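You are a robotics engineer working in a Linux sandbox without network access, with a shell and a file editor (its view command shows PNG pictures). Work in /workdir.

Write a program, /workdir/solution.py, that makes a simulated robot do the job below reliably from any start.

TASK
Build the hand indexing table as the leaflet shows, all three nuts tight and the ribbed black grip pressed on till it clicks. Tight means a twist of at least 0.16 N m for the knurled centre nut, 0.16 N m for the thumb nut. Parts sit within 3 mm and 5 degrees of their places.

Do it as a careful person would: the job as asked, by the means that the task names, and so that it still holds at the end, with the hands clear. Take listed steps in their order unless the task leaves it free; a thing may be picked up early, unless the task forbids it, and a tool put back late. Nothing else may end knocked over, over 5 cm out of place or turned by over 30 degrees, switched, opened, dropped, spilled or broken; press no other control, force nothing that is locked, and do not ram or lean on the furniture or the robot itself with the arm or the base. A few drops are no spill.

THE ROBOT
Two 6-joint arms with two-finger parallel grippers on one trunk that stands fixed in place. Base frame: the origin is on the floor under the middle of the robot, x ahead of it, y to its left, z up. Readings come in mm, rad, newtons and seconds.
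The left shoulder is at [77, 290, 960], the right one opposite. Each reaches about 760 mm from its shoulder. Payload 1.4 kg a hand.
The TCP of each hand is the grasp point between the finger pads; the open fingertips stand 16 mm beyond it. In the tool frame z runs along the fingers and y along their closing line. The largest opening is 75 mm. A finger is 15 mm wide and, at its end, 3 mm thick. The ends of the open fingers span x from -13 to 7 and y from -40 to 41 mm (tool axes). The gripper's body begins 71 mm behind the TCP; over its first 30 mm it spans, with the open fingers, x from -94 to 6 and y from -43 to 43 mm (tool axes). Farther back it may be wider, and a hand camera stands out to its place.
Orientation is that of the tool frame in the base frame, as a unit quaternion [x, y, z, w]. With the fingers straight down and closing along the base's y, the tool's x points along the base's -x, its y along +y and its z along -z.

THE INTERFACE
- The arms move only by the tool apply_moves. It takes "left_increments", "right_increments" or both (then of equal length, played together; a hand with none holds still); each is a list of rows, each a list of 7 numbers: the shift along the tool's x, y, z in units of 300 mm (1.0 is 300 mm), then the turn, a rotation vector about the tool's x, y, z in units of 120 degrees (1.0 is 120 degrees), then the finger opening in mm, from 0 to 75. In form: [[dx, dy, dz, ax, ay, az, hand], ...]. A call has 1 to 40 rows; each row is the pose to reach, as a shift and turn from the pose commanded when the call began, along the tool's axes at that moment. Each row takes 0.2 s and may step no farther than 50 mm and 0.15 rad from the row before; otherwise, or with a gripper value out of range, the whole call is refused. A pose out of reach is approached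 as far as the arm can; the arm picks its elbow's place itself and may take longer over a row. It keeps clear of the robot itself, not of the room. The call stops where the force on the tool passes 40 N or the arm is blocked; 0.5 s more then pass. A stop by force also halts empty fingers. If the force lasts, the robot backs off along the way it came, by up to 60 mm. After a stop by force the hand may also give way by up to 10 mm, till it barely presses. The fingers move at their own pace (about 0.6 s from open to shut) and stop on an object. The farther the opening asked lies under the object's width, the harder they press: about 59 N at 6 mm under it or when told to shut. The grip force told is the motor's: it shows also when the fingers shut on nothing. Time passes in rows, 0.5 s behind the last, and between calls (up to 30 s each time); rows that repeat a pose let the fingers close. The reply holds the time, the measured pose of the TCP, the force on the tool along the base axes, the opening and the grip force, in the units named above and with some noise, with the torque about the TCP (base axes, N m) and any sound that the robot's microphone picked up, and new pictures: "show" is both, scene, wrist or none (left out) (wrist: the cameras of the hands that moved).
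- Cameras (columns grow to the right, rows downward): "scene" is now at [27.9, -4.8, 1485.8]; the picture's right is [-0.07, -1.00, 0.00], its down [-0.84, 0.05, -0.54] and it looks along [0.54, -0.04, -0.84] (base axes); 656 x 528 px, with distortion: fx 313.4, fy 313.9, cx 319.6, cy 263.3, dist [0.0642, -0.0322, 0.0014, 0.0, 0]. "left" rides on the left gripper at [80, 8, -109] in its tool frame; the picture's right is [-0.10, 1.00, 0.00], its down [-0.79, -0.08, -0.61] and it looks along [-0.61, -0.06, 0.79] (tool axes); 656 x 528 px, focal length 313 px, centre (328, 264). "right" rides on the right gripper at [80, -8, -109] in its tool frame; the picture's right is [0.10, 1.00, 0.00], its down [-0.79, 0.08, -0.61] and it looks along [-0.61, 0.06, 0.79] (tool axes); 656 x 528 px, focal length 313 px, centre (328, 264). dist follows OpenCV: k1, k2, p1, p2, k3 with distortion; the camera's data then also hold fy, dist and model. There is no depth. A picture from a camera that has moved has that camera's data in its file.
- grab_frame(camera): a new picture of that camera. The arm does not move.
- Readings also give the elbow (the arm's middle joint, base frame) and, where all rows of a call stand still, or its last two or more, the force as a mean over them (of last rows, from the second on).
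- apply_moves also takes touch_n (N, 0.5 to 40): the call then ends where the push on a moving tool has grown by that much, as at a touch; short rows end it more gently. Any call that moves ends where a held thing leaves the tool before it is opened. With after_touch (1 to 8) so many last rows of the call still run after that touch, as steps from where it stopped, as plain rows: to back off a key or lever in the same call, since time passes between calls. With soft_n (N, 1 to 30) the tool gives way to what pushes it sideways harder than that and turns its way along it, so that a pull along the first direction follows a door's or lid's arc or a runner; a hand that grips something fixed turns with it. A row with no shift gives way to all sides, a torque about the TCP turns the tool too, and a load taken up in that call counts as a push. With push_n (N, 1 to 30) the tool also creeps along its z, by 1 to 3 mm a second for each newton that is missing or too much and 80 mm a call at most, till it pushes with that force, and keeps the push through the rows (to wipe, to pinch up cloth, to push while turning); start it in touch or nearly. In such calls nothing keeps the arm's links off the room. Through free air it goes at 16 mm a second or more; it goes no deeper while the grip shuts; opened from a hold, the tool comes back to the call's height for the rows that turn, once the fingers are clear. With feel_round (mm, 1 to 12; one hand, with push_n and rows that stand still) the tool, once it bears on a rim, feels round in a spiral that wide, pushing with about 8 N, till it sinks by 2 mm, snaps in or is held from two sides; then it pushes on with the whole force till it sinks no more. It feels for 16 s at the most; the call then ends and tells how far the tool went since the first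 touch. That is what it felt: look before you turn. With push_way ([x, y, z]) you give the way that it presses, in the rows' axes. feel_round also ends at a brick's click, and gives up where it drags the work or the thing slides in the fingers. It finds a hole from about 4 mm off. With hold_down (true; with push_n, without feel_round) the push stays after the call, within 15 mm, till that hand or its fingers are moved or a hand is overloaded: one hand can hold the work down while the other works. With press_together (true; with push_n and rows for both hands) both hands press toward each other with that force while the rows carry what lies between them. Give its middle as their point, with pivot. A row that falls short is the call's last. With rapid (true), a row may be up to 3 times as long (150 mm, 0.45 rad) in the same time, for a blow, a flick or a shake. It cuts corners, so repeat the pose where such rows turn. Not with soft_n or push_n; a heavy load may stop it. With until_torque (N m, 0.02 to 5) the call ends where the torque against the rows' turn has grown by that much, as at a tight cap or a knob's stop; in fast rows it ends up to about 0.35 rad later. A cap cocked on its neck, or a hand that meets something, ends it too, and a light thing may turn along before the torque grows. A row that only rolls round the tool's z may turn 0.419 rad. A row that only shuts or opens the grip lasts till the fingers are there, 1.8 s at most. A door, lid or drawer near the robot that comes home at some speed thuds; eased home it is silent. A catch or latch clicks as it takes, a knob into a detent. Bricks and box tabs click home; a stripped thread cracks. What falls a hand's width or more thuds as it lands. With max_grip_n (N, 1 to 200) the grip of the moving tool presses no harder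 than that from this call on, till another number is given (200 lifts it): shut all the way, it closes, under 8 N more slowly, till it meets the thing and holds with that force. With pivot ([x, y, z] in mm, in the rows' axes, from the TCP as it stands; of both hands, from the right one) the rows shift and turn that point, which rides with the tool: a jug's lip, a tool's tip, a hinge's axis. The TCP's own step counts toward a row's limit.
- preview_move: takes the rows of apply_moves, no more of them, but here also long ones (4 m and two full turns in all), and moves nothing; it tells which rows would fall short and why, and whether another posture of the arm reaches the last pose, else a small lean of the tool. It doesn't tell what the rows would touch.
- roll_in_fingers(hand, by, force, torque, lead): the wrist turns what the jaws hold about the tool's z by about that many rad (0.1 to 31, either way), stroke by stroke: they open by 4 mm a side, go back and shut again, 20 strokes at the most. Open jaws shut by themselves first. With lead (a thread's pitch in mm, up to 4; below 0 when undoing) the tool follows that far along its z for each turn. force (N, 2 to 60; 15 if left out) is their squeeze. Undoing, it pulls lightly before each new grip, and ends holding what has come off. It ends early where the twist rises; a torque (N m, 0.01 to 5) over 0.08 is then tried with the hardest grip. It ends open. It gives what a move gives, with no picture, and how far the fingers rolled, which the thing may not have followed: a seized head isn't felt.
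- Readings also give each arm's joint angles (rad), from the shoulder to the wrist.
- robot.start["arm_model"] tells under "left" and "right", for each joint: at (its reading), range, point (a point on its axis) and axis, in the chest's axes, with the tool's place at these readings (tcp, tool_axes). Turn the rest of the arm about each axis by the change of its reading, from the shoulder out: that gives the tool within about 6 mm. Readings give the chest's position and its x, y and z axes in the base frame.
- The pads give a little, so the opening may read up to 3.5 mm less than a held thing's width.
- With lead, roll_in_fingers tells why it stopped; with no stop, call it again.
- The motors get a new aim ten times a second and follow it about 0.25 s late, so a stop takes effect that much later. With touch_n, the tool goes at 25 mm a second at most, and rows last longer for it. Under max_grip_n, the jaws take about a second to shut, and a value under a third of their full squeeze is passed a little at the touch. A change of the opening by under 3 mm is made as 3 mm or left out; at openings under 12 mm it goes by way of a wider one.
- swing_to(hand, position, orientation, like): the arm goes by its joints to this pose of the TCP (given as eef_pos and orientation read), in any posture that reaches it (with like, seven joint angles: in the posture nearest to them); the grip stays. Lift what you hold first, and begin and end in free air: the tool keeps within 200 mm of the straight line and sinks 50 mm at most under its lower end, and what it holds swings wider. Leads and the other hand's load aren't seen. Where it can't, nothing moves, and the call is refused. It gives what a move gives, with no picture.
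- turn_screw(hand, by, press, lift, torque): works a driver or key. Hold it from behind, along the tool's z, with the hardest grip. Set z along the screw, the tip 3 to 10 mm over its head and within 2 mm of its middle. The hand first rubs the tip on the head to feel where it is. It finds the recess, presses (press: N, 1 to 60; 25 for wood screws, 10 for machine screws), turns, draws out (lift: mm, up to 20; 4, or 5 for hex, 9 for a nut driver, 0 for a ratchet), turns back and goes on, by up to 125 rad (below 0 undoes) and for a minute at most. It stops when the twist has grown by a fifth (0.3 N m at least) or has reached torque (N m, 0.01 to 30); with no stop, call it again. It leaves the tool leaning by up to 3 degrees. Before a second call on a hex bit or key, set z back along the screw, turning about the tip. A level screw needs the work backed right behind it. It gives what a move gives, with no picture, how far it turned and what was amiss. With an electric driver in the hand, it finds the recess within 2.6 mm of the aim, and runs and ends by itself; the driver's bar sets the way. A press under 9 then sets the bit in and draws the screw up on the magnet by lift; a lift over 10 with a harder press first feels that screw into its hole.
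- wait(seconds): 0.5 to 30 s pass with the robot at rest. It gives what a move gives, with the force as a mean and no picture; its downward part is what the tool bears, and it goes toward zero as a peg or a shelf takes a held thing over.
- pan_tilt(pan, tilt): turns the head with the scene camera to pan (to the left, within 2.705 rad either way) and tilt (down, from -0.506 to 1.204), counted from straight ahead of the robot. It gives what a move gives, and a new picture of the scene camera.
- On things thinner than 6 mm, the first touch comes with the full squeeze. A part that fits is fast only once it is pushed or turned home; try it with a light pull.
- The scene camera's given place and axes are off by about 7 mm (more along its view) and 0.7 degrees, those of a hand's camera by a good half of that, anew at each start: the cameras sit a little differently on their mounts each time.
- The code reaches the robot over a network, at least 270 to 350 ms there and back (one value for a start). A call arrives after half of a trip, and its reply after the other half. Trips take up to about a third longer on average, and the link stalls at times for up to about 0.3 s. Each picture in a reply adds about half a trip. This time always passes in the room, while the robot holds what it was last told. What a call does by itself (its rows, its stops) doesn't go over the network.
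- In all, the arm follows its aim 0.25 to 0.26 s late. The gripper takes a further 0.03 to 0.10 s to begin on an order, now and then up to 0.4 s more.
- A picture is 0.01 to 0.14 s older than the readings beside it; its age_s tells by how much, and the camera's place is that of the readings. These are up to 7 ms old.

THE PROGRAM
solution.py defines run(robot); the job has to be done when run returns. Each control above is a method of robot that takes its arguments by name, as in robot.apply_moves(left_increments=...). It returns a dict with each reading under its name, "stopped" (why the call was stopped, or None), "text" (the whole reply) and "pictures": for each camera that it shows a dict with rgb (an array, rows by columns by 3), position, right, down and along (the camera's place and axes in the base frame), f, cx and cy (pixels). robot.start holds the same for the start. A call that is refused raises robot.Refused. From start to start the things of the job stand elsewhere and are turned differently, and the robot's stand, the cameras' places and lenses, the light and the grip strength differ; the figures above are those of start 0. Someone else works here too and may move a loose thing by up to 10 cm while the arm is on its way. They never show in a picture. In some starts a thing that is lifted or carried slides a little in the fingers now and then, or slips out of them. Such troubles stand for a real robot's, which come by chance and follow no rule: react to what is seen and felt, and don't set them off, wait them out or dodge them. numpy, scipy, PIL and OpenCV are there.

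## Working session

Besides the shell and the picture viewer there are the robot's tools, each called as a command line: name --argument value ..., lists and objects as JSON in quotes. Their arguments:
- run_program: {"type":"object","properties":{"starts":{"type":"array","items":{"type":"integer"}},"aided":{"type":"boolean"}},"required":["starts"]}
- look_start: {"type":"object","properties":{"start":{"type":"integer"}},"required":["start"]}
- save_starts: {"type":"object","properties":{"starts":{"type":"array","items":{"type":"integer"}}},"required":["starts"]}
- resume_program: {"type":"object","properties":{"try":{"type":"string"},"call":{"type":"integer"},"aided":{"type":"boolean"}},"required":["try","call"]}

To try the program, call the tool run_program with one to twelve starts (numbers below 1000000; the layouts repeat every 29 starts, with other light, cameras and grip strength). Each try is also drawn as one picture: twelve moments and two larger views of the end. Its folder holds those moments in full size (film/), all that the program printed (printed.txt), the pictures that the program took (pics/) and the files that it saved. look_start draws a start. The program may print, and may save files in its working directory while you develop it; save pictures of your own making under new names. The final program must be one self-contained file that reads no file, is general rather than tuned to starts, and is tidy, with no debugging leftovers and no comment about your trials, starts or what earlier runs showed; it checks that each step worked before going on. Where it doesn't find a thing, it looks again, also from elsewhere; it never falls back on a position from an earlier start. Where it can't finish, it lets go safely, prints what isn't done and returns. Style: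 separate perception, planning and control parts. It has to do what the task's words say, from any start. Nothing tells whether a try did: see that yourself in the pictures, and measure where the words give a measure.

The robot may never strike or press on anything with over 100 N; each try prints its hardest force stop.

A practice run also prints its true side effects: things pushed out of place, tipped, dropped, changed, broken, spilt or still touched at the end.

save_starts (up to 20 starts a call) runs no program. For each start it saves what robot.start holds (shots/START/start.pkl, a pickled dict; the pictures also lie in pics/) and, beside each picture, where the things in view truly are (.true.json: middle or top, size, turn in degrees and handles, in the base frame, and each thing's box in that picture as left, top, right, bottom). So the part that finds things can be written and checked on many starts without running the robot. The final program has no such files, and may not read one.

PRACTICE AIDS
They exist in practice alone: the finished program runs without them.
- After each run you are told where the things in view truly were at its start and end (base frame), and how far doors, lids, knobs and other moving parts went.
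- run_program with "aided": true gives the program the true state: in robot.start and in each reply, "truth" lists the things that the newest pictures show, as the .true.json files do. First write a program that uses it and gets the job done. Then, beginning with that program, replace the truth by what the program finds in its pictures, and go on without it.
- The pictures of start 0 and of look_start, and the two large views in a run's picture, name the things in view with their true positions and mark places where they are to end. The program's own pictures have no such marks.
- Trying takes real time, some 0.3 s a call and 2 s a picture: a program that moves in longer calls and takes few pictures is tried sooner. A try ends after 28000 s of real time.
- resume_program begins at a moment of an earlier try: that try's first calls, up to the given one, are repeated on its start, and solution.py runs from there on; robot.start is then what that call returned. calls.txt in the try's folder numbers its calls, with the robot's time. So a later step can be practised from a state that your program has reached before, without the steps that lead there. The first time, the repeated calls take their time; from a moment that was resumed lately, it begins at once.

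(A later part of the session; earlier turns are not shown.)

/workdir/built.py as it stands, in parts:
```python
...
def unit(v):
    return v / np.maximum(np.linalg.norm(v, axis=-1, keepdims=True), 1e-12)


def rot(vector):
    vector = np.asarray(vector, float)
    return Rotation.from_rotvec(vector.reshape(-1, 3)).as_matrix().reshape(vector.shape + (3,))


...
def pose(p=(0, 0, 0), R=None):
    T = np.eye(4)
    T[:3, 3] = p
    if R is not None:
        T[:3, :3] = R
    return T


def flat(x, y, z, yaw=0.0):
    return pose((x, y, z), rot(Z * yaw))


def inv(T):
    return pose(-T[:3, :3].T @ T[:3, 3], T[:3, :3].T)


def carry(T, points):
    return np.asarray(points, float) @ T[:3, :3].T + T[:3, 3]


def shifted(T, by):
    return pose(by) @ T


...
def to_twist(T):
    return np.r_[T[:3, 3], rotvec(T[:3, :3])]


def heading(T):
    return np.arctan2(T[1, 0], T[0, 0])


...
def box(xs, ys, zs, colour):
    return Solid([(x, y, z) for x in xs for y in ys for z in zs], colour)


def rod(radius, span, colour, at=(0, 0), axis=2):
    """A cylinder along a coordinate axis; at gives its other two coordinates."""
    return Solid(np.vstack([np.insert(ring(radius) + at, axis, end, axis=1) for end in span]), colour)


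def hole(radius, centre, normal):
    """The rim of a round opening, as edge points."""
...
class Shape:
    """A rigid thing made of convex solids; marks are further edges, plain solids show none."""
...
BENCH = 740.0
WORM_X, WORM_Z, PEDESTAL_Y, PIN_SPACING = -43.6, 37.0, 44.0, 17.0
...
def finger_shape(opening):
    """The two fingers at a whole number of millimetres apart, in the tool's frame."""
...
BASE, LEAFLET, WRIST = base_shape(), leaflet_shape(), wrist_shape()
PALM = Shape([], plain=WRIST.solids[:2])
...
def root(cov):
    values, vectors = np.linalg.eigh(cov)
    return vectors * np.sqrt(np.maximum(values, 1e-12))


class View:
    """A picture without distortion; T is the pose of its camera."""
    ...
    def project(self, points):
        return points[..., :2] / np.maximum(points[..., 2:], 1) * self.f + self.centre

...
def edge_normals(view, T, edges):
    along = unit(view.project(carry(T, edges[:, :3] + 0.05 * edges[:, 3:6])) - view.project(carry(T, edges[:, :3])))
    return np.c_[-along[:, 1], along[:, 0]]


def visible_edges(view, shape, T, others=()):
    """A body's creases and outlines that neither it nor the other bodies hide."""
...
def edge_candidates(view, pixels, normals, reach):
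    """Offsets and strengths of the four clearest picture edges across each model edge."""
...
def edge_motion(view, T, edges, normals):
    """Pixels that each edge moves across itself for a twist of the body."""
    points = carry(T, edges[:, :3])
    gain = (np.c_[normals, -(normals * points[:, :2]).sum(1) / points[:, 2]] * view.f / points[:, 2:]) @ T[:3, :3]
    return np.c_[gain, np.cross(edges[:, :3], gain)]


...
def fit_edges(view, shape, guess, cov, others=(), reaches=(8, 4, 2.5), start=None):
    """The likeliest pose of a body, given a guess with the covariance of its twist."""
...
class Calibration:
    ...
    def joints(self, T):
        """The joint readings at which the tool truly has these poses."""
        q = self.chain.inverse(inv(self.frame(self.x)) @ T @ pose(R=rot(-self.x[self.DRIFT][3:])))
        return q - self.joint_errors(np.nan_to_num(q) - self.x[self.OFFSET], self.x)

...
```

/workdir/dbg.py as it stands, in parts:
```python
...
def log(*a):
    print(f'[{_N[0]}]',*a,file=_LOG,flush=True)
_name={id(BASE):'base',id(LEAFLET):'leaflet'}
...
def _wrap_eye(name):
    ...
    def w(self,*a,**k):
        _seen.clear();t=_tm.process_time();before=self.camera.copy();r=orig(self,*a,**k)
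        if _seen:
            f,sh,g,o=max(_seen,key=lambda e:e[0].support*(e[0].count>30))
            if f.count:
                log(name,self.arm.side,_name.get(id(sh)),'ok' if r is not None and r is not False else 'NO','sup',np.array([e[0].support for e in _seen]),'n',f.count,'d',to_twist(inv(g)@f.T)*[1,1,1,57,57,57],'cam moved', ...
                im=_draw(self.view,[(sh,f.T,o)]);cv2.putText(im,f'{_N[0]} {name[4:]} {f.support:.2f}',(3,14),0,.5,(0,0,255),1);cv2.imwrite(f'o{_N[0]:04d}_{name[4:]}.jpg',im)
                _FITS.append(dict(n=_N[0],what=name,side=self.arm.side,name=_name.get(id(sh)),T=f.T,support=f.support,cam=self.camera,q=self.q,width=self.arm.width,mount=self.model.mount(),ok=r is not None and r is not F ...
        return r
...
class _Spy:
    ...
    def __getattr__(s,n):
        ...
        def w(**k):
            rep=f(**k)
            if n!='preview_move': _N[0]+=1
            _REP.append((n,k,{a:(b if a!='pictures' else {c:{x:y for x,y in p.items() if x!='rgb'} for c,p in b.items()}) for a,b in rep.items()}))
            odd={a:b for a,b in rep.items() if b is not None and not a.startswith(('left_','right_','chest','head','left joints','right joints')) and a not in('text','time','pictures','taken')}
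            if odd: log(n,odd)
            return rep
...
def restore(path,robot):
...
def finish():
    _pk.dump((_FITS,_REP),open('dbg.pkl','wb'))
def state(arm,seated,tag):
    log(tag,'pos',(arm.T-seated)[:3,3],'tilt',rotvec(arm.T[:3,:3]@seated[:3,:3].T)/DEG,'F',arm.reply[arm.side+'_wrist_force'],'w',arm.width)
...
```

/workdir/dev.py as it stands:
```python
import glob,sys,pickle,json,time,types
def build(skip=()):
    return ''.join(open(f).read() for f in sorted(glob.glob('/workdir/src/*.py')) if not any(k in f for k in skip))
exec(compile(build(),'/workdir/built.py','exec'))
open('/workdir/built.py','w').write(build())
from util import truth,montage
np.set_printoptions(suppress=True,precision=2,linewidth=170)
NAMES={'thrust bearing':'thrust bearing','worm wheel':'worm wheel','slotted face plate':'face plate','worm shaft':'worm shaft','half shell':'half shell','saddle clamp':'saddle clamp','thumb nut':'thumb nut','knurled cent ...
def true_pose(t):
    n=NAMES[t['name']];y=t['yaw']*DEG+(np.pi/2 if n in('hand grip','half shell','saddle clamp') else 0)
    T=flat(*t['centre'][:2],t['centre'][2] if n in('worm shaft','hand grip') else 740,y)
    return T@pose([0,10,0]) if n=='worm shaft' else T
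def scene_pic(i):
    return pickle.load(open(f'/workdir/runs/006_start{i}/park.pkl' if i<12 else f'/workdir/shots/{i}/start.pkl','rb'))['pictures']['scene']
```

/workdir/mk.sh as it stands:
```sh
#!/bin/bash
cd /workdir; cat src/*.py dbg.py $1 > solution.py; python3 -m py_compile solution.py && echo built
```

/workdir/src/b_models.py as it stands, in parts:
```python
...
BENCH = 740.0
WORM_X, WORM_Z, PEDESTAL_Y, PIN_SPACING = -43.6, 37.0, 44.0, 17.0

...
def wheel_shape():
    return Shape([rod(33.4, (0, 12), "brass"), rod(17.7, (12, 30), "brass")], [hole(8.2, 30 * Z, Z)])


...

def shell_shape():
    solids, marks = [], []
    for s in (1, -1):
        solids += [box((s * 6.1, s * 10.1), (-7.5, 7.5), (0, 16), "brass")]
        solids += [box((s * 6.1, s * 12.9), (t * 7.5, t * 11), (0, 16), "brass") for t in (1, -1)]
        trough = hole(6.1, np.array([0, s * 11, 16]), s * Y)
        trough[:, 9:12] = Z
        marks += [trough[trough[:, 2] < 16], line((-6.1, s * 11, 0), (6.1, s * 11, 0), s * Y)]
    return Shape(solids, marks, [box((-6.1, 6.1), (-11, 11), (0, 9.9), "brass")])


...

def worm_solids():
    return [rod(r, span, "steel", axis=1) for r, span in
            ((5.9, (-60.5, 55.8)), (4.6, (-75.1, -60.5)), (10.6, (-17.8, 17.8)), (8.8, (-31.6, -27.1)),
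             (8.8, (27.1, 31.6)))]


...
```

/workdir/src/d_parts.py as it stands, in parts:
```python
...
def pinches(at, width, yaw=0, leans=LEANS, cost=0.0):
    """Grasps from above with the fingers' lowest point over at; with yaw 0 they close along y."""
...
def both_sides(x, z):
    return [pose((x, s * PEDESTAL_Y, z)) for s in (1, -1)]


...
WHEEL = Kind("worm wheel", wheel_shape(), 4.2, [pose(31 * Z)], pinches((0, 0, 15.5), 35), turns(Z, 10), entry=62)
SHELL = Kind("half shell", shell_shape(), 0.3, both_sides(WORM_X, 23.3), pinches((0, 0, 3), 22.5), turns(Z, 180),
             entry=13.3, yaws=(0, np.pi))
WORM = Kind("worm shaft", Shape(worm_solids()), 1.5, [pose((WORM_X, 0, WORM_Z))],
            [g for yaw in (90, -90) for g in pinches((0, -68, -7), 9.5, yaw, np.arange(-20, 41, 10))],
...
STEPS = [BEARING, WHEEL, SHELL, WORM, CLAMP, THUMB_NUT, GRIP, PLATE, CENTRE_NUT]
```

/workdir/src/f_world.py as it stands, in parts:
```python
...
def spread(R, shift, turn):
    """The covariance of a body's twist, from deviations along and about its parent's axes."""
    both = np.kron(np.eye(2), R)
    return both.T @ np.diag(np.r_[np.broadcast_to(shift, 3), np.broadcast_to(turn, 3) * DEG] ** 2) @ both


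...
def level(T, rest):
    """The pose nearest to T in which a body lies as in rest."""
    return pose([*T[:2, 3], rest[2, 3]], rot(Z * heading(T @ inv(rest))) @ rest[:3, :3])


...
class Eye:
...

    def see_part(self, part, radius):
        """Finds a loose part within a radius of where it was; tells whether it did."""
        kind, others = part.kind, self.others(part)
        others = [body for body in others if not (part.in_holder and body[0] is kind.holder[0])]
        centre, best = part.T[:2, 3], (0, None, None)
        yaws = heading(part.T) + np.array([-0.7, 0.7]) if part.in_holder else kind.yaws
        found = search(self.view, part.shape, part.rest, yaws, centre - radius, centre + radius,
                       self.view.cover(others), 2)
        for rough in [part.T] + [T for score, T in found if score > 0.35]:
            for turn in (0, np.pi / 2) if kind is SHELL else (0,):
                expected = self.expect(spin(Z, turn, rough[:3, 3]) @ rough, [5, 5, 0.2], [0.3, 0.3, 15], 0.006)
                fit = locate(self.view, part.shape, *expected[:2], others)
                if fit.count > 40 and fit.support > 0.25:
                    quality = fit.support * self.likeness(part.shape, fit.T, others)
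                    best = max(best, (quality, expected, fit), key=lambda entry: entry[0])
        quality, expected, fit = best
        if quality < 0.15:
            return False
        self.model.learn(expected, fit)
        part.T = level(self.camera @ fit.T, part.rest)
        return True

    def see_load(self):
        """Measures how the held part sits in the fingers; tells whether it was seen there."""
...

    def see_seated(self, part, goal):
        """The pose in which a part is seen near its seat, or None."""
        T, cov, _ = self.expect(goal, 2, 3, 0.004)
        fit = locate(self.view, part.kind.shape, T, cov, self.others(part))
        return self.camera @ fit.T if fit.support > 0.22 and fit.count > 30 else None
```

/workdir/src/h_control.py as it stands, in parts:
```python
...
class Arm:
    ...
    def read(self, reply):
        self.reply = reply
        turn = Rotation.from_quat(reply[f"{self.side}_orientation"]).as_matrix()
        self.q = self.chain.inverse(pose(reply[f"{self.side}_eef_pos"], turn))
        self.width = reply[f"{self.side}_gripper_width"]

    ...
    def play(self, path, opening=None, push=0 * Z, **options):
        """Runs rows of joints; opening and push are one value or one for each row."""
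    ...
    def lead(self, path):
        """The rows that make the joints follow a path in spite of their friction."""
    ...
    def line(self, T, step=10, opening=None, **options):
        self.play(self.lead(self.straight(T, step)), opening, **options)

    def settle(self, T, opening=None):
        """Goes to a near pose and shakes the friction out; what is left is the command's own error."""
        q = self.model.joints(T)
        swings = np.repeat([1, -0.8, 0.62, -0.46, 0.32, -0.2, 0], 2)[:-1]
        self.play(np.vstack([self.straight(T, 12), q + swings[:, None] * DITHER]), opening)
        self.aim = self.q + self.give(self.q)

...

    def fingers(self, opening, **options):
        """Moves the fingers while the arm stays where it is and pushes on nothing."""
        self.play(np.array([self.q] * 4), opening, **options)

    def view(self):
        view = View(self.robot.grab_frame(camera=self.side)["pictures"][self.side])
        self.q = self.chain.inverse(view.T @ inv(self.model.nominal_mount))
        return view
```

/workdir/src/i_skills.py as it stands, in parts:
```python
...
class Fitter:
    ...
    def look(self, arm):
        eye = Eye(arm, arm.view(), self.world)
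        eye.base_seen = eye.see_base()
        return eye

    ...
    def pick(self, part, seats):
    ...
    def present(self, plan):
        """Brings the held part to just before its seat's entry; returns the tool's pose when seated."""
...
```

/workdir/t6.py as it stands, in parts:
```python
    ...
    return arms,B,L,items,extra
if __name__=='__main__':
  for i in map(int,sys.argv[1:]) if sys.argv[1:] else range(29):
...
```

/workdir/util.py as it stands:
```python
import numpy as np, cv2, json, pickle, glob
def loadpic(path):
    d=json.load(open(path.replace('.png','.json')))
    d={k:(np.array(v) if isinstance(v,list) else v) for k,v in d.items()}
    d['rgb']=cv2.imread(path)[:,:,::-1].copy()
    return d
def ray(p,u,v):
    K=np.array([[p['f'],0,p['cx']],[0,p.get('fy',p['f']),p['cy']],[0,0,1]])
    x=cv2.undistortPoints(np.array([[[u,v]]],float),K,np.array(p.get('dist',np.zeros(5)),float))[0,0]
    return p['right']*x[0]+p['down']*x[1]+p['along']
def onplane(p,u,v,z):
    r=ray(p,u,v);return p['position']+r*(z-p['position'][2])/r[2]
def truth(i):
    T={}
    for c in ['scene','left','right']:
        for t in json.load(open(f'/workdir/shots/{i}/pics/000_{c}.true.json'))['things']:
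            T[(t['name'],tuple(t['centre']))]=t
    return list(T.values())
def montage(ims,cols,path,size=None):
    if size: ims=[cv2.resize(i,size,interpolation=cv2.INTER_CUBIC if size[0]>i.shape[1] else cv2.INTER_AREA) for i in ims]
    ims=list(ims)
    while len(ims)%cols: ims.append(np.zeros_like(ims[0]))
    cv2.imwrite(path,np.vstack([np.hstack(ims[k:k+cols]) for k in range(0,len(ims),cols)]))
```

View /workdir/m.png

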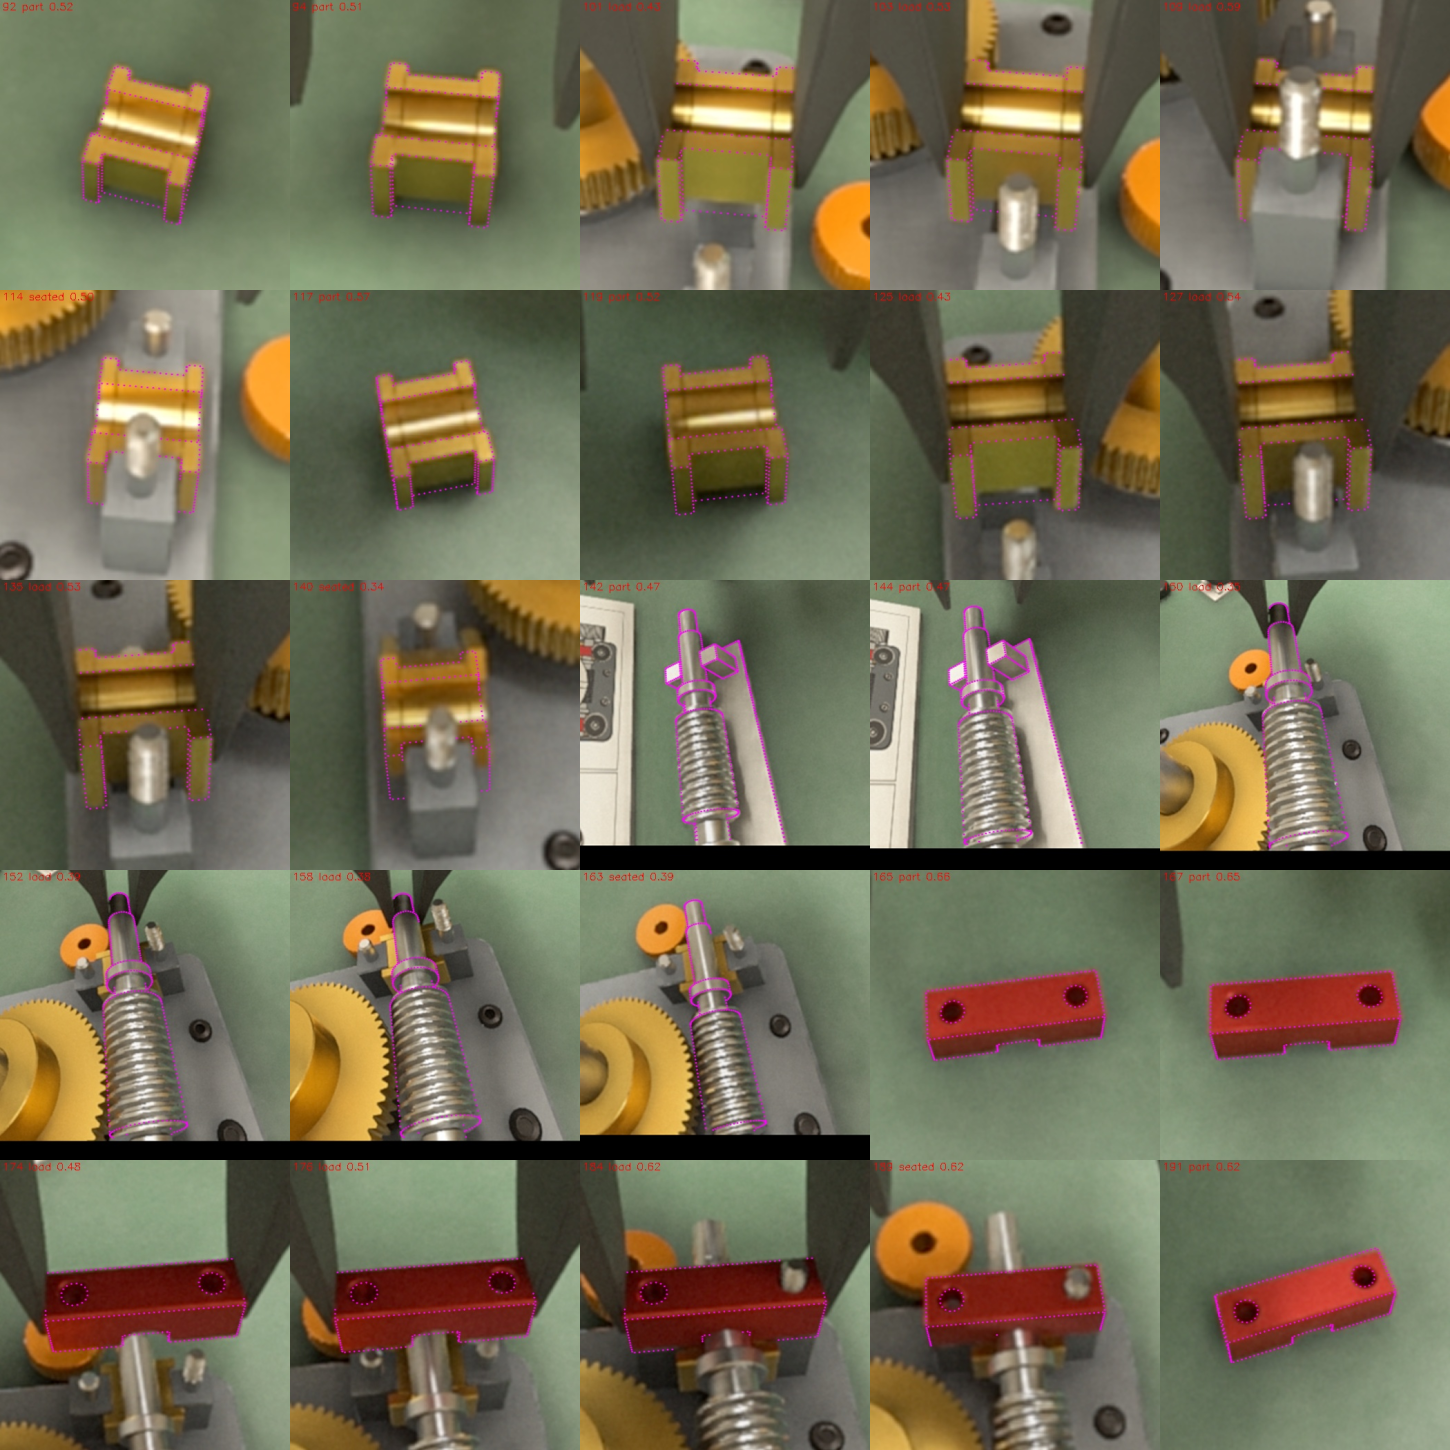

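```bash
cd /workdir; python3 - <<'E'
from dev import *
seen=set()
for t in truth(3):
    if t['name'] not in seen: seen.add(t['name']);print(t['name'],t.get('size'),t['centre'][2])
import os
print(sorted(f for f in os.listdir('runs/016_start3/pics') if f.endswith('png')))
F,R=pickle.load(open('runs/016_start3/dbg.pkl','rb'))
print(sorted({f['n'] for f in F}))
E
sed -n 1,200p fitdev.py | head -70
```

```text
thrust bearing [46.0, 46.0, 17.0] 748.0
worm wheel [65.0, 65.0, 30.0] 755.0
slotted face plate [94.0, 94.0, 26.0] 753.0
worm shaft [20.0, 20.0, 132.0] 760.0
half shell [23.0, 26.0, 16.0] 748.0
saddle clamp [14.0, 48.0, 16.0] 748.0
thumb nut [24.0, 24.0, 14.0] 747.0
knurled centre nut [31.0, 31.0, 14.0] 747.0
ribbed hand grip [40.0, 40.0, 22.0] 764.0
knob holder [40.0, 52.0, 8.0] 744.0
sample gear [52.0, 52.0, 18.0] 749.0
worm holder [112.0, 40.0, 22.0] 751.0
['114_left.png', '118_right.png', '120_right.png', '128_right.png', '131_right.png', '138_right.png', '143_right.png', '147_left.png', '149_left.png', '156_left.png', '159_left.png', '168_left.png', '174_left.png', '176_left.png', '178_left.png', '185_left.png', '187_left.png', '194_left.png', '199_left.png', '202_left.png', '204_left.png', '212_left.png', '214_left.png', '223_left.png', '228_left.png', '230_left.png', '232_left.png', '239_left.png', '241_left.png', '253_left.png', '259_left.png']
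[92, 94, 101, 103, 109, 114, 117, 119, 125, 127, 135, 140, 142, 144, 150, 152, 158, 163, 165, 167, 174, 176, 184, 189, 191, 193, 199, 201, 212, 217]
import sys;sys.path.insert(0,'/workdir/src')
from a_geometry import *
from collections import namedtuple
Fit=namedtuple('Fit','T cov support count')
class View:
    def __init__(self, picture):
        rgb=picture['rgb']
        self.f=picture['f'];self.centre=np.array([picture['cx'],picture['cy']])-0.5
        if picture.get('dist') is not None:
            K=np.array([[self.f,0,self.centre[0]],[0,picture.get('fy',self.f),self.centre[1]],[0,0,1]]);K2=K.copy();K2[1,1]=self.f
            rgb=cv2.undistort(rgb,K,np.asarray(picture['dist'],float),None,K2)
        self.rgb=rgb
        self.T=pose(picture['position'],Rotation.from_matrix(np.c_[picture['right'],picture['down'],picture['along']]).as_matrix())
        self.image=cv2.GaussianBlur(np.sqrt(rgb.astype(np.float32)/255+0.02),(0,0),0.6)
    def project(self,P):
        return P[...,:2]/np.maximum(P[...,2:],1)*self.f+self.centre
    def rays(self,uv):
        uv=np.asarray(uv,float)
        return np.concatenate([(uv-self.centre)/self.f,np.ones(uv.shape[:-1]+(1,))],-1)
    def sample(self,image,uv):
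        uv=uv.astype(np.float32)
        return cv2.remap(image,uv[...,0],uv[...,1],cv2.INTER_LINEAR,borderMode=cv2.BORDER_REPLICATE)
def visible(view,shape,T,others=(),margin=2.0):
    eye=inv(T)[:3,3];e=shape.edges
    a,b=((e[:,k:k+3]*(eye-e[:,:3])).sum(1)>0 for k in (6,9))
    e=e[(a!=b)|(a&(e[:,12]>0))]
    P=carry(T,e[:,:3]);uv=view.project(P)
    h,w=view.rgb.shape[:2]
    k=(P[:,2]>20)&(uv>3).all(1)&(uv[:,0]<w-4)&(uv[:,1]<h-4)
    e,P,uv=e[k],P[k],uv[k]
    if not len(e): return e
    k=shape.cast(eye,e[:,:3]-eye)[0]>1-1.0/P[:,2]
    n=normals(view,T,e)
    for s,To in others:
        o=inv(To)
        for side in (-margin,margin):
            k&=s.cast(o[:3,3],(view.rays(uv+side*n)*P[:,2:])@o[:3,:3].T)[0]>1-1.5/P[:,2]
    return e[k]
def normals(view,T,e):
    t=unit(view.project(carry(T,e[:,:3]+0.05*e[:,3:6]))-view.project(carry(T,e[:,:3])))
    return np.c_[-t[:,1],t[:,0]]
def candidates(view,uv,n,reach,keep=4):
    s=np.arange(-reach-1,reach+1.01,0.5);t=np.c_[n[:,1],-n[:,0]]
    at=uv[:,None]+s[:,None]*n[:,None]
    a,b,c=(view.sample(view.image,at+k*t[:,None]) for k in (-1.2,0,1.2))
    m=(a+b+c)/3
    g=np.linalg.norm(m[:,2:]-m[:,:-2],axis=2);across=np.linalg.norm(a-c,axis=2)[:,1:-1]/2.4
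    l,m,r=g[:,:-2],g[:,1:-1],g[:,2:]
    strength=np.where((m>l)&(m>=r),m**2/(m**2+0.03**2)*(m**2/(m**2+4*across[:,1:-1]**2+1e-9)),0)
    off=s[2:-2]+0.25*(l-r)/np.minimum(l-2*m+r,-1e-6)
    best=np.argsort(-strength,axis=1)[:,:keep]
    strength=np.take_along_axis(strength,best,1)
    return np.where(strength>0,np.take_along_axis(off,best,1),0),strength
def jac(view,T,e,n):
    P=carry(T,e[:,:3])
    g=np.c_[n,-(n*P[:,:2]).sum(1)/P[:,2]]*view.f/P[:,2:]
    g=g@T[:3,:3]
    return np.c_[g,np.cross(e[:,:3],g)]
def fit(view,shape,T0,S,others=(),reaches=(10,4,2.5),start=None):
    u=np.zeros(S.shape[1]) if start is None else np.linalg.pinv(S)@to_twist(inv(T0)@start);T=T0@from_twist(S@u)
    for reach in reaches:
        e=visible(view,shape,T,others)
        if len(e)<8: return Fit(T0,S@S.T,0,0)
        n=normals(view,T,e);off,st=candidates(view,view.project(carry(T,e[:,:3])),n,reach)
        J=jac(view,T,e,n)@S;d=np.zeros_like(u)
        for sg in np.geomspace(reach/2,max(0.45,reach/8),10):
            r=off-(J@d)[:,None];w=st*np.exp(-.5*(r/sg)**2);w/=w.sum(1,keepdims=True)+0.25
            W=w.sum(1)/(sg**2*(1+len(e)/150))
            H=np.eye(len(u))+(J.T*W)@J
            d=np.linalg.solve(H,J.T@((w*off).sum(1)/(sg**2*(1+len(e)/150)))-u)
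```

```bash
cd /workdir; sed -n '/^def calibrate2/,$p' fitdev.py; cat > crop.py <<'E'
import sys,cv2,numpy as np
from util import montage
# crop.py out-size  file:u:v:r ...
ims=[]
for a in sys.argv[2:]:
    f,u,v,r=a.split(':');u,v,r=int(u),int(v),int(r);im=cv2.imread(f)
    ims.append(cv2.resize(cv2.getRectSubPix((255*(im/255)**.75).astype(np.uint8),(2*r,2*r),(u,v)),(int(sys.argv[1]),)*2,interpolation=cv2.INTER_CUBIC))
montage(ims,min(len(ims),3),'m.png')
E
python3 - <<'E'
from dev import *
F,R=pickle.load(open('runs/016_start3/dbg.pkl','rb'))
for f in F:
    if f['what']!='see_base' and f['n'] in(94,101,103,114,125,135,140,163,167,176,189): print(f['n'],(f['T'][:2,3]/f['T'][2,3]*313+[328,264]).round())
E
```

```text
def calibrate2(make,m,obs,fixed=(),rounds=5,reach=3,step=.05,damp=.5):
    """obs: list of [view,T0,S,others,key]; poses keep their prior about T0."""
    from scipy.spatial import cKDTree
    names=[k for k in m if k not in fixed];out=[None]*len(obs)
    for it in range(rounds):
        cache={}
        for key in set(o[4] for o in obs):
            sh=make(key,**m);D=[]
            for k in names:
                a=make(key,**{**m,k:m[k]+step})
                _,ix=cKDTree(np.c_[a.edges[:,:3],3*np.abs(a.edges[:,3:6])]).query(np.c_[sh.edges[:,:3],3*np.abs(sh.edges[:,3:6])])
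                d=a.edges[ix,:3]-sh.edges[:,:3];t=sh.edges[:,3:6];d-=t*(d*t).sum(1)[:,None];d/=step;d[np.linalg.norm(d,axis=1)>2.5]=0;D.append(d)
            cache[key]=(sh,np.stack(D,2),cKDTree(sh.edges[:,:6]))
        H=np.eye(len(names))*damp;g=np.zeros(len(names));sup=[]
        for i,(view,T0,S,others,key) in enumerate(obs):
            sh,D,tree=cache[key]
            f=fit(view,sh,T0,S,others,(reach+3,reach,2.5),start=out[i].T if out[i] else coarse(view,sh,T0,S,others,20));out[i]=f;T=f.T;sup.append(f.support)
            e=visible(view,sh,T,others)
            if len(e)<10: continue
            n=normals(view,T,e);off,st=candidates(view,view.project(carry(T,e[:,:3])),n,reach)
            J=jac(view,T,e,n);Jm=np.einsum('ij,ijk->ik',J[:,:3],D[tree.query(e[:,:6])[1]]);Jp=J@S
            sg=max(.5,reach/2*.7**it);w=st*np.exp(-.5*(off/sg)**2);w/=w.sum(1,keepdims=True)+.25
            W=w.sum(1);b=(w*off).sum(1);u=np.linalg.pinv(S)@to_twist(inv(T0)@T)
            A=np.linalg.inv(np.eye(S.shape[1])+(Jp.T*W)@Jp);B=(Jm.T*W)@Jp
            H+=(Jm.T*W)@Jm-B@A@B.T;g+=Jm.T@b-B@A@(Jp.T@b-u)
        d=np.linalg.solve(H,g)*1.2
        for k,x in zip(names,d): m[k]+=x
    print('support',np.mean(sup).round(3),{k:round(float(m[k]),2) for k in m})
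    return out
94 [322. 211.]
101 [325. 234.]
103 [325. 234.]
114 [324. 173.]
125 [327. 236.]
135 [327. 236.]
140 [324. 157.]
163 [291.  54.]
167 [339. 203.]
176 [328. 232.]
189 [334. 181.]
```

```bash
cd /workdir; P=runs/016_start3/pics; python3 crop.py 440 $P/120_right.png:322:205:50 $P/128_right.png:325:230:55 $P/143_right.png:324:170:60 $P/168_left.png:327:235:60 $P/204_left.png:339:195:70 $P/223_left.png:330:220:90
```

```text
(no output)
```

View /workdir/m.png

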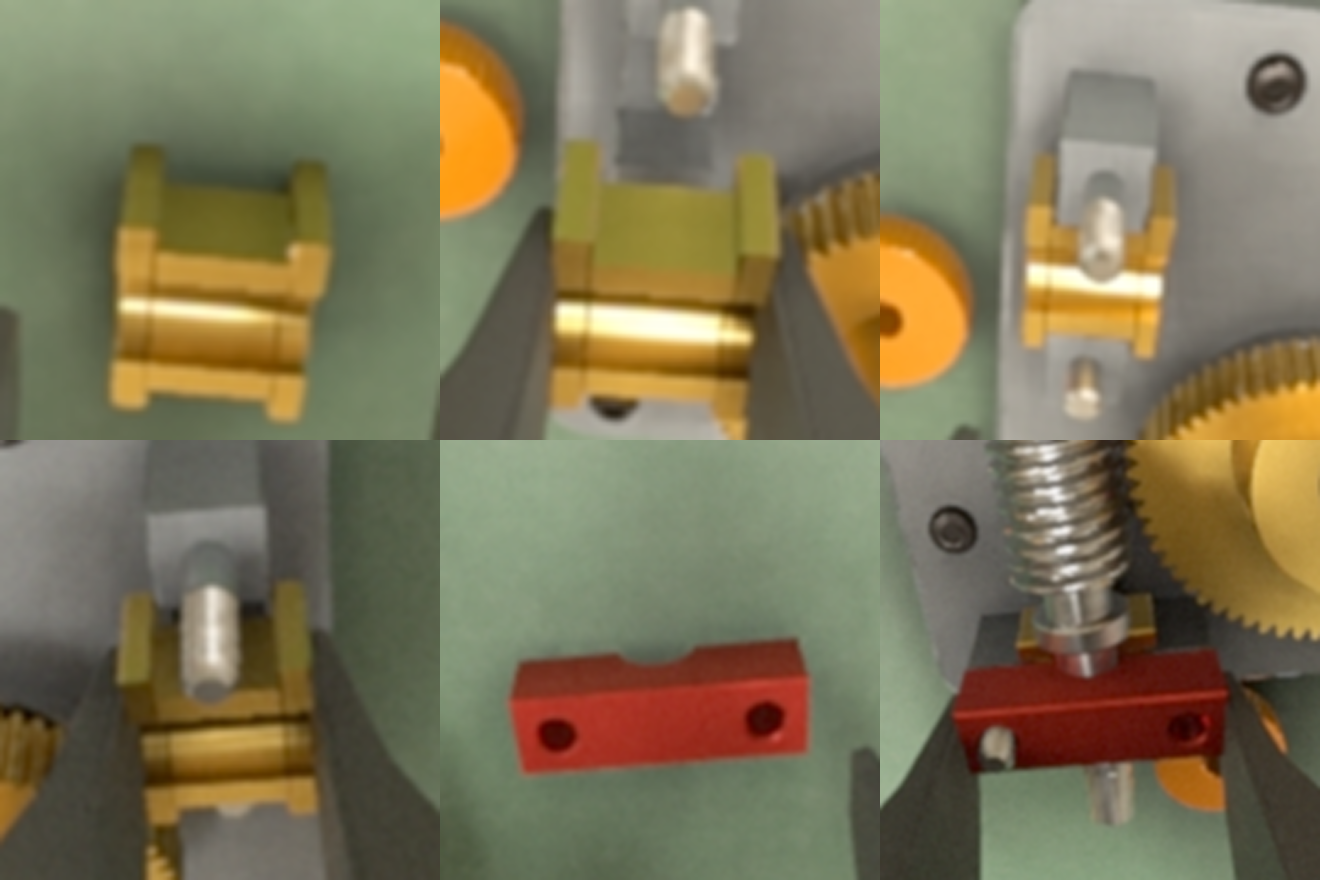

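```bash
cd /workdir; cat > shp.py <<'E'
from dev import *
from scipy.spatial import cKDTree
import os,util
def observations(runs):
    out=[]
    for d in runs:
        F,R=pickle.load(open(d+'/dbg.pkl','rb'))
        js={}
        for j in glob.glob(d+'/pics/*.json'):
            js[tuple(np.round(json.load(open(j))['position'],1))]=j[:-5]+'.png'
        pics=[r['pictures'] for n,k,r in R if n=='grab_frame']
        ns=sorted({f['n'] for f in F})
        first=int([l for l in open(d+'/log.txt')][0][1:].split(']')[0])
        sn=sorted(glob.glob(d+'/snap*.pkl'))
        calls=[(n,r) for n,k,r in R if n!='preview_move']
        n0=int(open(d+'/calls.txt').read().split('\n')[-2].split()[0])-len(calls)
        for f in F:
            n,r=calls[f['n']-n0-1]
            if n!='grab_frame': continue
            f['file']=js[tuple(np.round(list(r['pictures'].values())[0]['position'],1))];f['run']=d
        base={f['n']:f for f in F if f['what']=='see_base' and f['ok']}
        for f in F:
            f['base']=base[f['n']]['T'] if f['n'] in base else None
        out+=[f for f in F if f['ok'] and 'file' in f]
    return out
def prepare(f,seat=None,rest=0):
    v=View(util.loadpic(f['file']));tool=inv(f['mount']);others=[(finger_shape(round(f['width'])),tool),(PALM,tool)]
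    if 'others' in f:
        S={'base':BASE,**{k.name:k.shape for k in STEPS}};others+=[(S[n],T) for n,T in f['others'] if n in S and n!='base']
    if f['base'] is not None and f['what']!='see_base': others.append((BASE,f['base']))
    T=f['T'];cov=spread(np.eye(3),3,3)
    if f['what']=='see_part':
        cam=f['cam'] if f['base'] is None else pose(BENCH*Z)@inv(f['base'])
        T=inv(cam)@level(cam@T,pose((BENCH+rest)*Z));cov=spread(np.eye(3),[3,3,2.0 if f['base'] is None else .4],[.3,.3,3])
    elif seat is not None and f['base'] is not None and f['what']=='see_seated':
        P=inv(f['base'])@T;s=min(seat,key=lambda s:np.linalg.norm((s-P)[:3,3]))
        if np.linalg.norm((s-P)[:3,3])<4: T=f['base']@pose(s[:3,3],rot(Z*heading(P)));cov=spread(np.eye(3),[.4,.4,.25],[.3,.3,2])
    return [v,T,cov,others,f]
def calibrate(make,m,obs,fixed=(),rounds=6,reach=3,step=.05,prior=1.0):
    names=[k for k in m if k not in fixed];out=[None]*len(obs);m0=dict(m)
    for it in range(rounds):
        sh=make(**m);D=[]
        for k in names:
            a=make(**{**m,k:m[k]+step})
            _,ix=cKDTree(np.c_[a.edges[:,:3],3*np.abs(a.edges[:,3:6])]).query(np.c_[sh.edges[:,:3],3*np.abs(sh.edges[:,3:6])])
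            d=a.edges[ix,:3]-sh.edges[:,:3];t=sh.edges[:,3:6];d-=t*(d*t).sum(1)[:,None];d/=step;d[np.linalg.norm(d,axis=1)>2.5]=0;D.append(d)
        D=np.stack(D,2);tree=cKDTree(sh.edges[:,:6])
        H=np.eye(len(names))/prior**2;g=np.array([m0[k]-m[k] for k in names])/prior**2;sup=[]
        for i,(view,T0,cov,others,f) in enumerate(obs):
            ft=fit_edges(view,sh,T0,cov,others,(reach+2,reach,2.5),start=out[i].T if out[i] else None);out[i]=ft;T=ft.T;sup.append(ft.support)
            e=visible_edges(view,sh,T,others)
            if len(e)<10: continue
            n=edge_normals(view,T,e);off,st=edge_candidates(view,view.project(carry(T,e[:,:3])),n,reach)
            S=root(cov);J=edge_motion(view,T,e,n);Jm=np.einsum('ij,ijk->ik',J[:,:3],D[tree.query(e[:,:6])[1]]);Jp=J@S
            sg=max(.5,reach/2*.7**it);w=st*np.exp(-.5*(off/sg)**2);w/=w.sum(1,keepdims=True)+.25
            W=w.sum(1);b=(w*off).sum(1);u=np.linalg.solve(S,to_twist(inv(T0)@T))
            A=np.linalg.inv(np.eye(6)+(Jp.T*W)@Jp);B=(Jm.T*W)@Jp
            H+=(Jm.T*W)@Jm-B@A@B.T;g+=Jm.T@b-B@A@(Jp.T@b-u)
        for k,x in zip(names,np.linalg.solve(H,g)*1.2): m[k]+=x
    print(make.__name__,len(obs),'support',np.mean(sup).round(3),{k:round(float(m[k]),2) for k in m})
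    return out
def shell(wi=6.1,wb=10.1,wf=12.9,yi=7.5,yo=11.2,z0=2.,h=16.):
    solids, marks = [], []
    for s in (1, -1):
        solids += [box((s * wi, s * wb), (-yi, yi), (z0, h), "brass")]
        solids += [box((s * wi, s * wf), (t * yi, t * yo), (0, h), "brass") for t in (1, -1)]
        trough = hole(wi, np.array([0, s * yo, h]), s * Y)
        trough[:, 9:12] = Z
        marks += [trough[trough[:, 2] < h], line((-wi, s * yo, 0), (wi, s * yo, 0), s * Y)]
    return Shape(solids, marks, [box((-wi, wi), (-yo, yo), (z0, h-wi), "brass")])
def clamp(l=24.,w=7.,h=16.,r=6.1,rh=3.2,p=17.):
    solids=[box((s*r,s*l),(-w,w),(0,h),'red') for s in(1,-1)]+[box((-r,r),(-w,w),(r,h),'red')]
    sh=Shape(solids,[hole(rh,np.array([s*p,0,z]),n) for s in(1,-1) for z,n in((h,Z),(0,-Z))])
    e=sh.edges;sh.edges=e[~((np.abs(e[:,0])<r+.01)&(e[:,2]>.01)&(e[:,2]<r+.01))]
    for s in(1,-1):
        a=hole(r,np.array([0,s*w,0]),s*Y);a[:,9:12]=-Z;sh.edges=np.vstack([sh.edges,a[a[:,2]>0]])
    return sh
def bearing(r=23.5,t=4.8,h=17.,b=8.1):
    return Shape([rod(r,(h-t,h),"steel"),rod(r,(0,t),"steel")],[hole(b,h*Z,Z),hole(b,0*Z,-Z)],[rod(r-2.5,(t,h-t),"dark")])
def wheel(r=33.,t=12.,rh=17.7,h=30.,b=8.2):
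    return Shape([rod(r,(0,t),"brass"),rod(rh,(t,h),"brass")],[hole(b,h*Z,Z)])
def worm(r=5.9,a=-60.5,b=55.8,r2=4.6,e=-75.1,rt=10.6,t=17.8,rc=8.8,c0=27.1,c1=31.6):
    return Shape([rod(r_,s,'steel',axis=1) for r_,s in((r,(a,b)),(r2,(e,a)),(rt,(-t,t)),(rc,(-c1,-c0)),(rc,(c0,c1)))])
def plate(r=47.2,t=11.5,rh=17.4,h=26.,b=8.,so=45.,si=24.,sw=3.4):
    marks=[hole(b,h*Z,Z)]
    for k in range(4):
        slot=carry(flat(0,0,t,k*np.pi/2),[(so,sw,0),(si,sw,0),(si,-sw,0),(so,-sw,0)]);marks+=[line(p,q,Z) for p,q in zip(slot,slot[1:])]
    return Shape([rod(r,(0,t),"steel"),rod(rh,(t,h),"steel")],marks)
def thumb(r=12.3,b=3.45,z0=3.,h=14.): return Shape([rod(r,(z0,h),'dark')],[hole(b,h*Z,Z)],[rod(r-3,(0,z0),'dark')])
def centre(r=15.8,b=4.45,z0=3.,h=14.): return thumb(r,b,z0,h)
def defaults(f):
    import inspect;return {k:p.default for k,p in inspect.signature(f).parameters.items()}
def show(obs,out,sh,pick,size=330):
    ims=[]
    for i in pick:
        v,_,_,o,f=obs[i];T=out[i].T;p=v.project(carry(T,visible_edges(v,sh,T,o)[:,:3]));c=(p.max(0)+p.min(0))/2;r=np.ptp(p,axis=0).max()/2+8;k=size/(2*r);M=np.array([[-k,0,size/2+k*c[0]],[0,-k,size/2+k*c[1]]])
        im=cv2.warpAffine((255*(v.rgb[:,:,::-1]/255)**.75).astype(np.uint8),M,(size,size),flags=cv2.INTER_CUBIC)
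        for q in p@M[:,:2].T+M[:,2]: cv2.circle(im,tuple((q*16).astype(int).tolist()),11,(255,0,255),-1,cv2.LINE_AA,4)
        ims.append(im)
    return ims
if __name__=='__main__':
    O=observations(sys.argv[1].split(','));ims=[]
    for make,name,seat,fixed in((shell,'half shell',both_sides(WORM_X,20.8),['h']),(clamp,'saddle clamp',both_sides(WORM_X,36.6),['p']),(bearing,'thrust bearing',[pose(14*Z)],['h']),(wheel,'worm wheel',[pose(31*Z)],['h']),(worm,'worm shaft',None,[]),(plate,'face plate',[pose(61*Z)],['h']),(thumb,'thumb nut',None,['h']),(centre,'centre nut',None,['h'])):
        if len(sys.argv)>2 and make.__name__ not in sys.argv[2]: continue
        obs=[prepare(f,seat) for f in O if f['name']==name]
        if not obs: continue
        m=defaults(make);out=calibrate(make,m,obs,fixed)
        print('  ',' '.join(f"{f['n']}{f['what'][4]}{(inv(f['base'])@o.T)[:3,3].round(1)}" for (_,_,_,_,f),o in zip(obs,out) if f['base'] is not None and f['what']!='see_part')[:700])
        ims+=show(obs,out,make(**m),[1,len(obs)//2,-1])
    montage(ims,6,'m.png',(250,250))
E
export OMP_NUM_THREADS=1 OPENBLAS_NUM_THREADS=1; python3 shp.py runs/015_start3,runs/016_start3,runs/015_start28,runs/012_start17
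```

```text
shell 14 support 0.534 {'wi': 6.0, 'wb': 10.21, 'wf': 13.06, 'yi': 7.49, 'yo': 11.24, 'z0': 3.22, 'h': 16.0}
   101l[-45.1 -45.4  64.4] 103l[-41.8 -42.8  41.5] 109l[-44.5 -44.4  21.3] 114s[-43.5 -43.8  20.7] 125l[-46.3  44.1  62.2] 127l[-41.1  44.7  36.6] 135l[-41.1  43.7  34. ] 140s[-43.9  44.   20.7]
clamp 12 support 0.66 {'l': 23.94, 'w': 6.82, 'h': 14.69, 'r': 6.0, 'rh': 3.13, 'p': 17.0}
   174l[-43.4 -40.1  86.4] 176l[-44.  -43.7  64.6] 184l[-43.6 -44.1  37.3] 189s[-43.1 -43.9  36.5] 199l[-42.6  43.4  86.2] 201l[-41.2  44.3  66.1] 212l[-43.3  43.7  45. ] 217s[-43.2  46.5  37.2]
bearing 21 support 0.82 {'r': 23.78, 't': 2.43, 'h': 17.0, 'b': 8.85}
   36l[ -4.6  -3.8 121.4] 38l[-3.1  0.9 99.9] 40l[-1.1  0.8 95. ] 56l[-0.  -0.1 14.7] 61s[-0.1  0.  14.2] 37l[  2.7   8.5 120. ] 39l[ -1.2  -2.4 100.5] 41l[-1.7  0.4 94.8] 51l[ 0.   0.4 13.8] 56s[ 0.   0.2 14. ] 34l[ -7.9  -1.7 111.4] 36l[-4.2  0.4 89.5] 38l[ 0.3 -0.7 97.5] 63l[-0.2 -0.2 13.6]
wheel 8 support 0.37 {'r': 33.64, 't': 11.73, 'rh': 17.79, 'h': 30.0, 'b': 8.03}
   72l[ -4.1   0.7 114.3] 74l[-2.1  0.5 91.3] 76l[ 0.1 -1.2 96.4] 84l[-0.2  0.1 30.6] 89s[ 0.1  0.4 30.8]
worm 4 support 0.397 {'r': 5.9, 'a': -60.75, 'b': 55.8, 'r2': 4.37, 'e': -75.03, 'rt': 10.54, 't': 17.82, 'rc': 8.7, 'c0': 26.78, 'c1': 31.41}
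   150l[-51.8   6.4  74.9] 152l[-47.1   1.1  49.9] 158l[-45.9   1.3  39.9] 163s[-44.9  -1.   33.6]
```

```bash
cd /workdir; python3 - <<'E'
p='src/b_models.py';s=open(p).read()
a=s.index('def shell_shape');b=s.index('def worm_solids')
s=s[:a]+'''def arch(radius, centre, side, up):
    """The half of a hole's rim that lies up (1) or down (-1) from its centre, on a face towards side * y."""
    rim = hole(radius, np.array(centre), side * Y)
    rim[:, 9:12] = -up * Z
    return rim[(rim[:, 2] - centre[2]) * up > 0]


def shell_shape():
    solids, marks = [], []
    for s in (1, -1):
        solids += [box((s * 6, s * 10.2), (-7.5, 7.5), (3.2, 16), "brass")]
        solids += [box((s * 6, s * 13.05), (t * 7.5, t * 11.25), (0, 16), "brass") for t in (1, -1)]
        marks += [arch(6, (0, s * 11.25, 16), s, -1), line((-6, s * 11.25, 0), (6, s * 11.25, 0), s * Y)]
    return Shape(solids, marks, [box((-6, 6), (-11.25, 11.25), (3.2, 10), "brass")])


def clamp_shape():
    legs = [box((s * 6, s * 23.95), (-6.8, 6.8), (0, 6), "red") for s in (1, -1)]
    holes = [hole(3.15, np.array([s * PIN_SPACING, 0, z]), n) for s in (1, -1) for z, n in ((14.7, Z), (0, -Z))]
    shape = Shape([box((-23.95, 23.95), (-6.8, 6.8), (6, 14.7), "red")] + legs, holes)
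    notch = (np.abs(shape.edges[:, 0]) < 6.1) & (np.abs(shape.edges[:, 2] - 3.1) < 3)
    shape.edges = np.vstack([shape.edges[~notch]] + [arch(6, (0, s * 6.8, 0), s, 1) for s in (1, -1)])
    return shape


'''+s[b:]
s=s.replace('rod(33.4, (0, 12), "brass"), rod(17.7, (12, 30), "brass")], [hole(8.2','rod(33.6, (0, 11.8), "brass"), rod(17.8, (11.8, 30), "brass")], [hole(8.1')
s=s.replace('-43.6, 37.0, 44.0','-43.6, 36.6, 44.0')
open(p,'w').write(s)
p='src/d_parts.py';s=open(p).read()
s=s.replace('both_sides(WORM_X, 23.3), pinches((0, 0, 3), 22.5)','both_sides(WORM_X, 20.7), pinches((0, 0, 3), 22.5)').replace('entry=13.3','entry=16').replace('Shape(worm_solids()), 1.5','Shape(worm_solids()), 1.9')
open(p,'w').write(s)
p='src/h_control.py';s=open(p).read()
s=s.replace('''    def fingers(self''','''    def seek(self, T, way, radius):
        """Lifts the load off what it rests on at a pose, and lands it again slowly while circling."""
        count = np.arange(38)
        turn, u = count * 2 * np.pi / 6.5, unit(np.cross(way, X))
        circle = np.outer(np.cos(turn), u) + np.outer(np.sin(turn), np.cross(way, u))
        swell = np.interp(count, [0, 3, 6, 28, 37], [0, 0, 1, 0.8, 0])[:, None]
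        depth = np.interp(count, [0, 2, 6, 30, 37], [-1, -2.5, -1.5, 4, 8])[:, None]
        tools = [shifted(T, offset) for offset in radius * swell * circle + depth * way]
        self.play(self.lead(self.model.joints(np.array(tools))))

    def fingers(self''')
open(p,'w').write(s)
s=open('dbg.py').read()
s=s.replace("_FITS.append(dict(","_FITS.append(dict(others=[(_name[id(a)],b) for a,b in o if id(a) in _name],")
open('dbg.py','w').write(s)
E
cat > x4.py <<'E'
def run(robot):
    robot=_Spy(robot)
    try:
        F,=restore('/workdir/runs/015_start3/snap89.pkl',robot);W=F.world
        part=W.parts[2];kind=part.kind
        plan=F.pick(part,kind.seats);arm=plan.arm
        seated=F.present(plan);state(arm,seated,'presented')
        for off in [(0,0),(1.5,0),(-1.5,0),(0,1.5),(0,-1.5),(2.5,1),(-2,-2),(1.5,-1.5)]:
            S=shifted(seated,[*off,0]);arm.settle(shifted(S,20*Z));arm.line(shifted(S,8*Z),2);out=[]
            for r in (2,3,4,2.5,5):
                z=(arm.T-S)[2,3];out.append((arm.T-seated)[:3,3].round(1))
                if z<10.5: break
                arm.seek(shifted(S,z*Z),-Z,r)
            F.look(arm).see_load();log('OFF',off,*out,'held',(inv(plan.goal)@arm.T@arm.load.T)[:3,3].round(1))
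            seated=plan.goal@inv(arm.load.T)
            arm.line(shifted(seated,24*Z),4)
    except Exception:
        import traceback;print(traceback.format_exc()[-300:])
    finish()
E
./mk.sh x4.py
```

```text
built
```

resume_program --try "015_start3" --call 89

```text
start 3: the program ran to its end; ended at 558 s after 76 calls; force stops 0; side effects: wt shell1 is still touched; picture: runs/017_start3/film.png
truly, at the start (base frame, mm): thrust bearing middle [381.0, 408.0, 748.0], turned 166.0 degrees; worm wheel middle [290.0, 348.0, 755.0], turned 17.0 degrees; slotted face plate middle [515.0, 369.0, 753.0], turned -77.0 degrees; worm shaft middle [577.0, 8.0, 760.0], turned 0.0 degrees; half shell middle [251.0, -103.0, 748.0], turned 118.0 degrees; saddle clamp middle [351.0, 245.0, 748.0], turned 74.0 degrees; half shell middle [378.0, -204.0, 748.0], turned 101.0 degrees; saddle clamp middle [285.0, 135.0, 748.0], turned -34.0 degrees; thumb nut middle [546.0, -95.0, 747.0], turned 89.0 degrees; thumb nut middle [256.0, 56.0, 747.0], turned 81.0 degrees; knurled centre nut middle [439.0, 40.0, 747.0], turned 153.0 degrees; ribbed hand grip middle [469.0, -88.0, 764.0], turned -53.0 degrees; knob holder middle [470.0, -88.0, 744.0], turned -53.0 degrees; sample gear middle [355.0, -338.0, 749.0], turned -90.0 degrees; worm holder middle [577.0, 18.0, 751.0], turned -93.0 degrees
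truly, at the end (base frame, mm): thrust bearing middle [455.0, 123.0, 762.0], turned -44.0 degrees; worm wheel middle [455.0, 123.0, 786.0], turned -16.0 degrees; slotted face plate middle [515.0, 369.0, 753.0], turned -77.0 degrees; worm shaft middle [577.0, 8.0, 760.0], turned 0.0 degrees; half shell middle [251.0, -103.0, 748.0], turned 118.0 degrees; saddle clamp middle [351.0, 245.0, 748.0], turned 74.0 degrees; half shell middle [414.0, 79.0, 793.0], turned 90.0 degrees; saddle clamp middle [285.0, 135.0, 748.0], turned -34.0 degrees; thumb nut middle [546.0, -95.0, 747.0], turned 89.0 degrees; thumb nut middle [256.0, 56.0, 747.0], turned 81.0 degrees; knurled centre nut middle [439.0, 40.0, 747.0], turned 153.0 degrees; ribbed hand grip middle [469.0, -88.0, 764.0], turned -53.0 degrees; worm holder middle [577.0, 18.0, 751.0], turned -93.0 degrees; knob holder middle [470.0, -88.0, 744.0], turned -53.0 degrees; hand table leaflet middle [735.0, 97.0, 873.0], turned -93.0 degrees; sample gear middle [355.0, -338.0, 749.0], turned -90.0 degrees
truly, parts that move: brown sample mailer left front ear turns from 90 (shut) to 0 (open) degrees: -0 at the start, -0 to -0 on the way, -0 at the end; brown sample mailer left inner wall turns from 90 (shut) to 0 (open) degrees: 0 at the start, 0 to 0 on the way, 0 at the end; brown sample mailer left wall top turns from 90 (shut) to 0 (open) degrees: 0 at the start, 0 to 0 on the way, 0 at the end; brown sample mailer left outer wall turns from 90 (shut) to 0 (open) degrees: -0 at the start, -0 to -0 on the way, -0 at the end
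```

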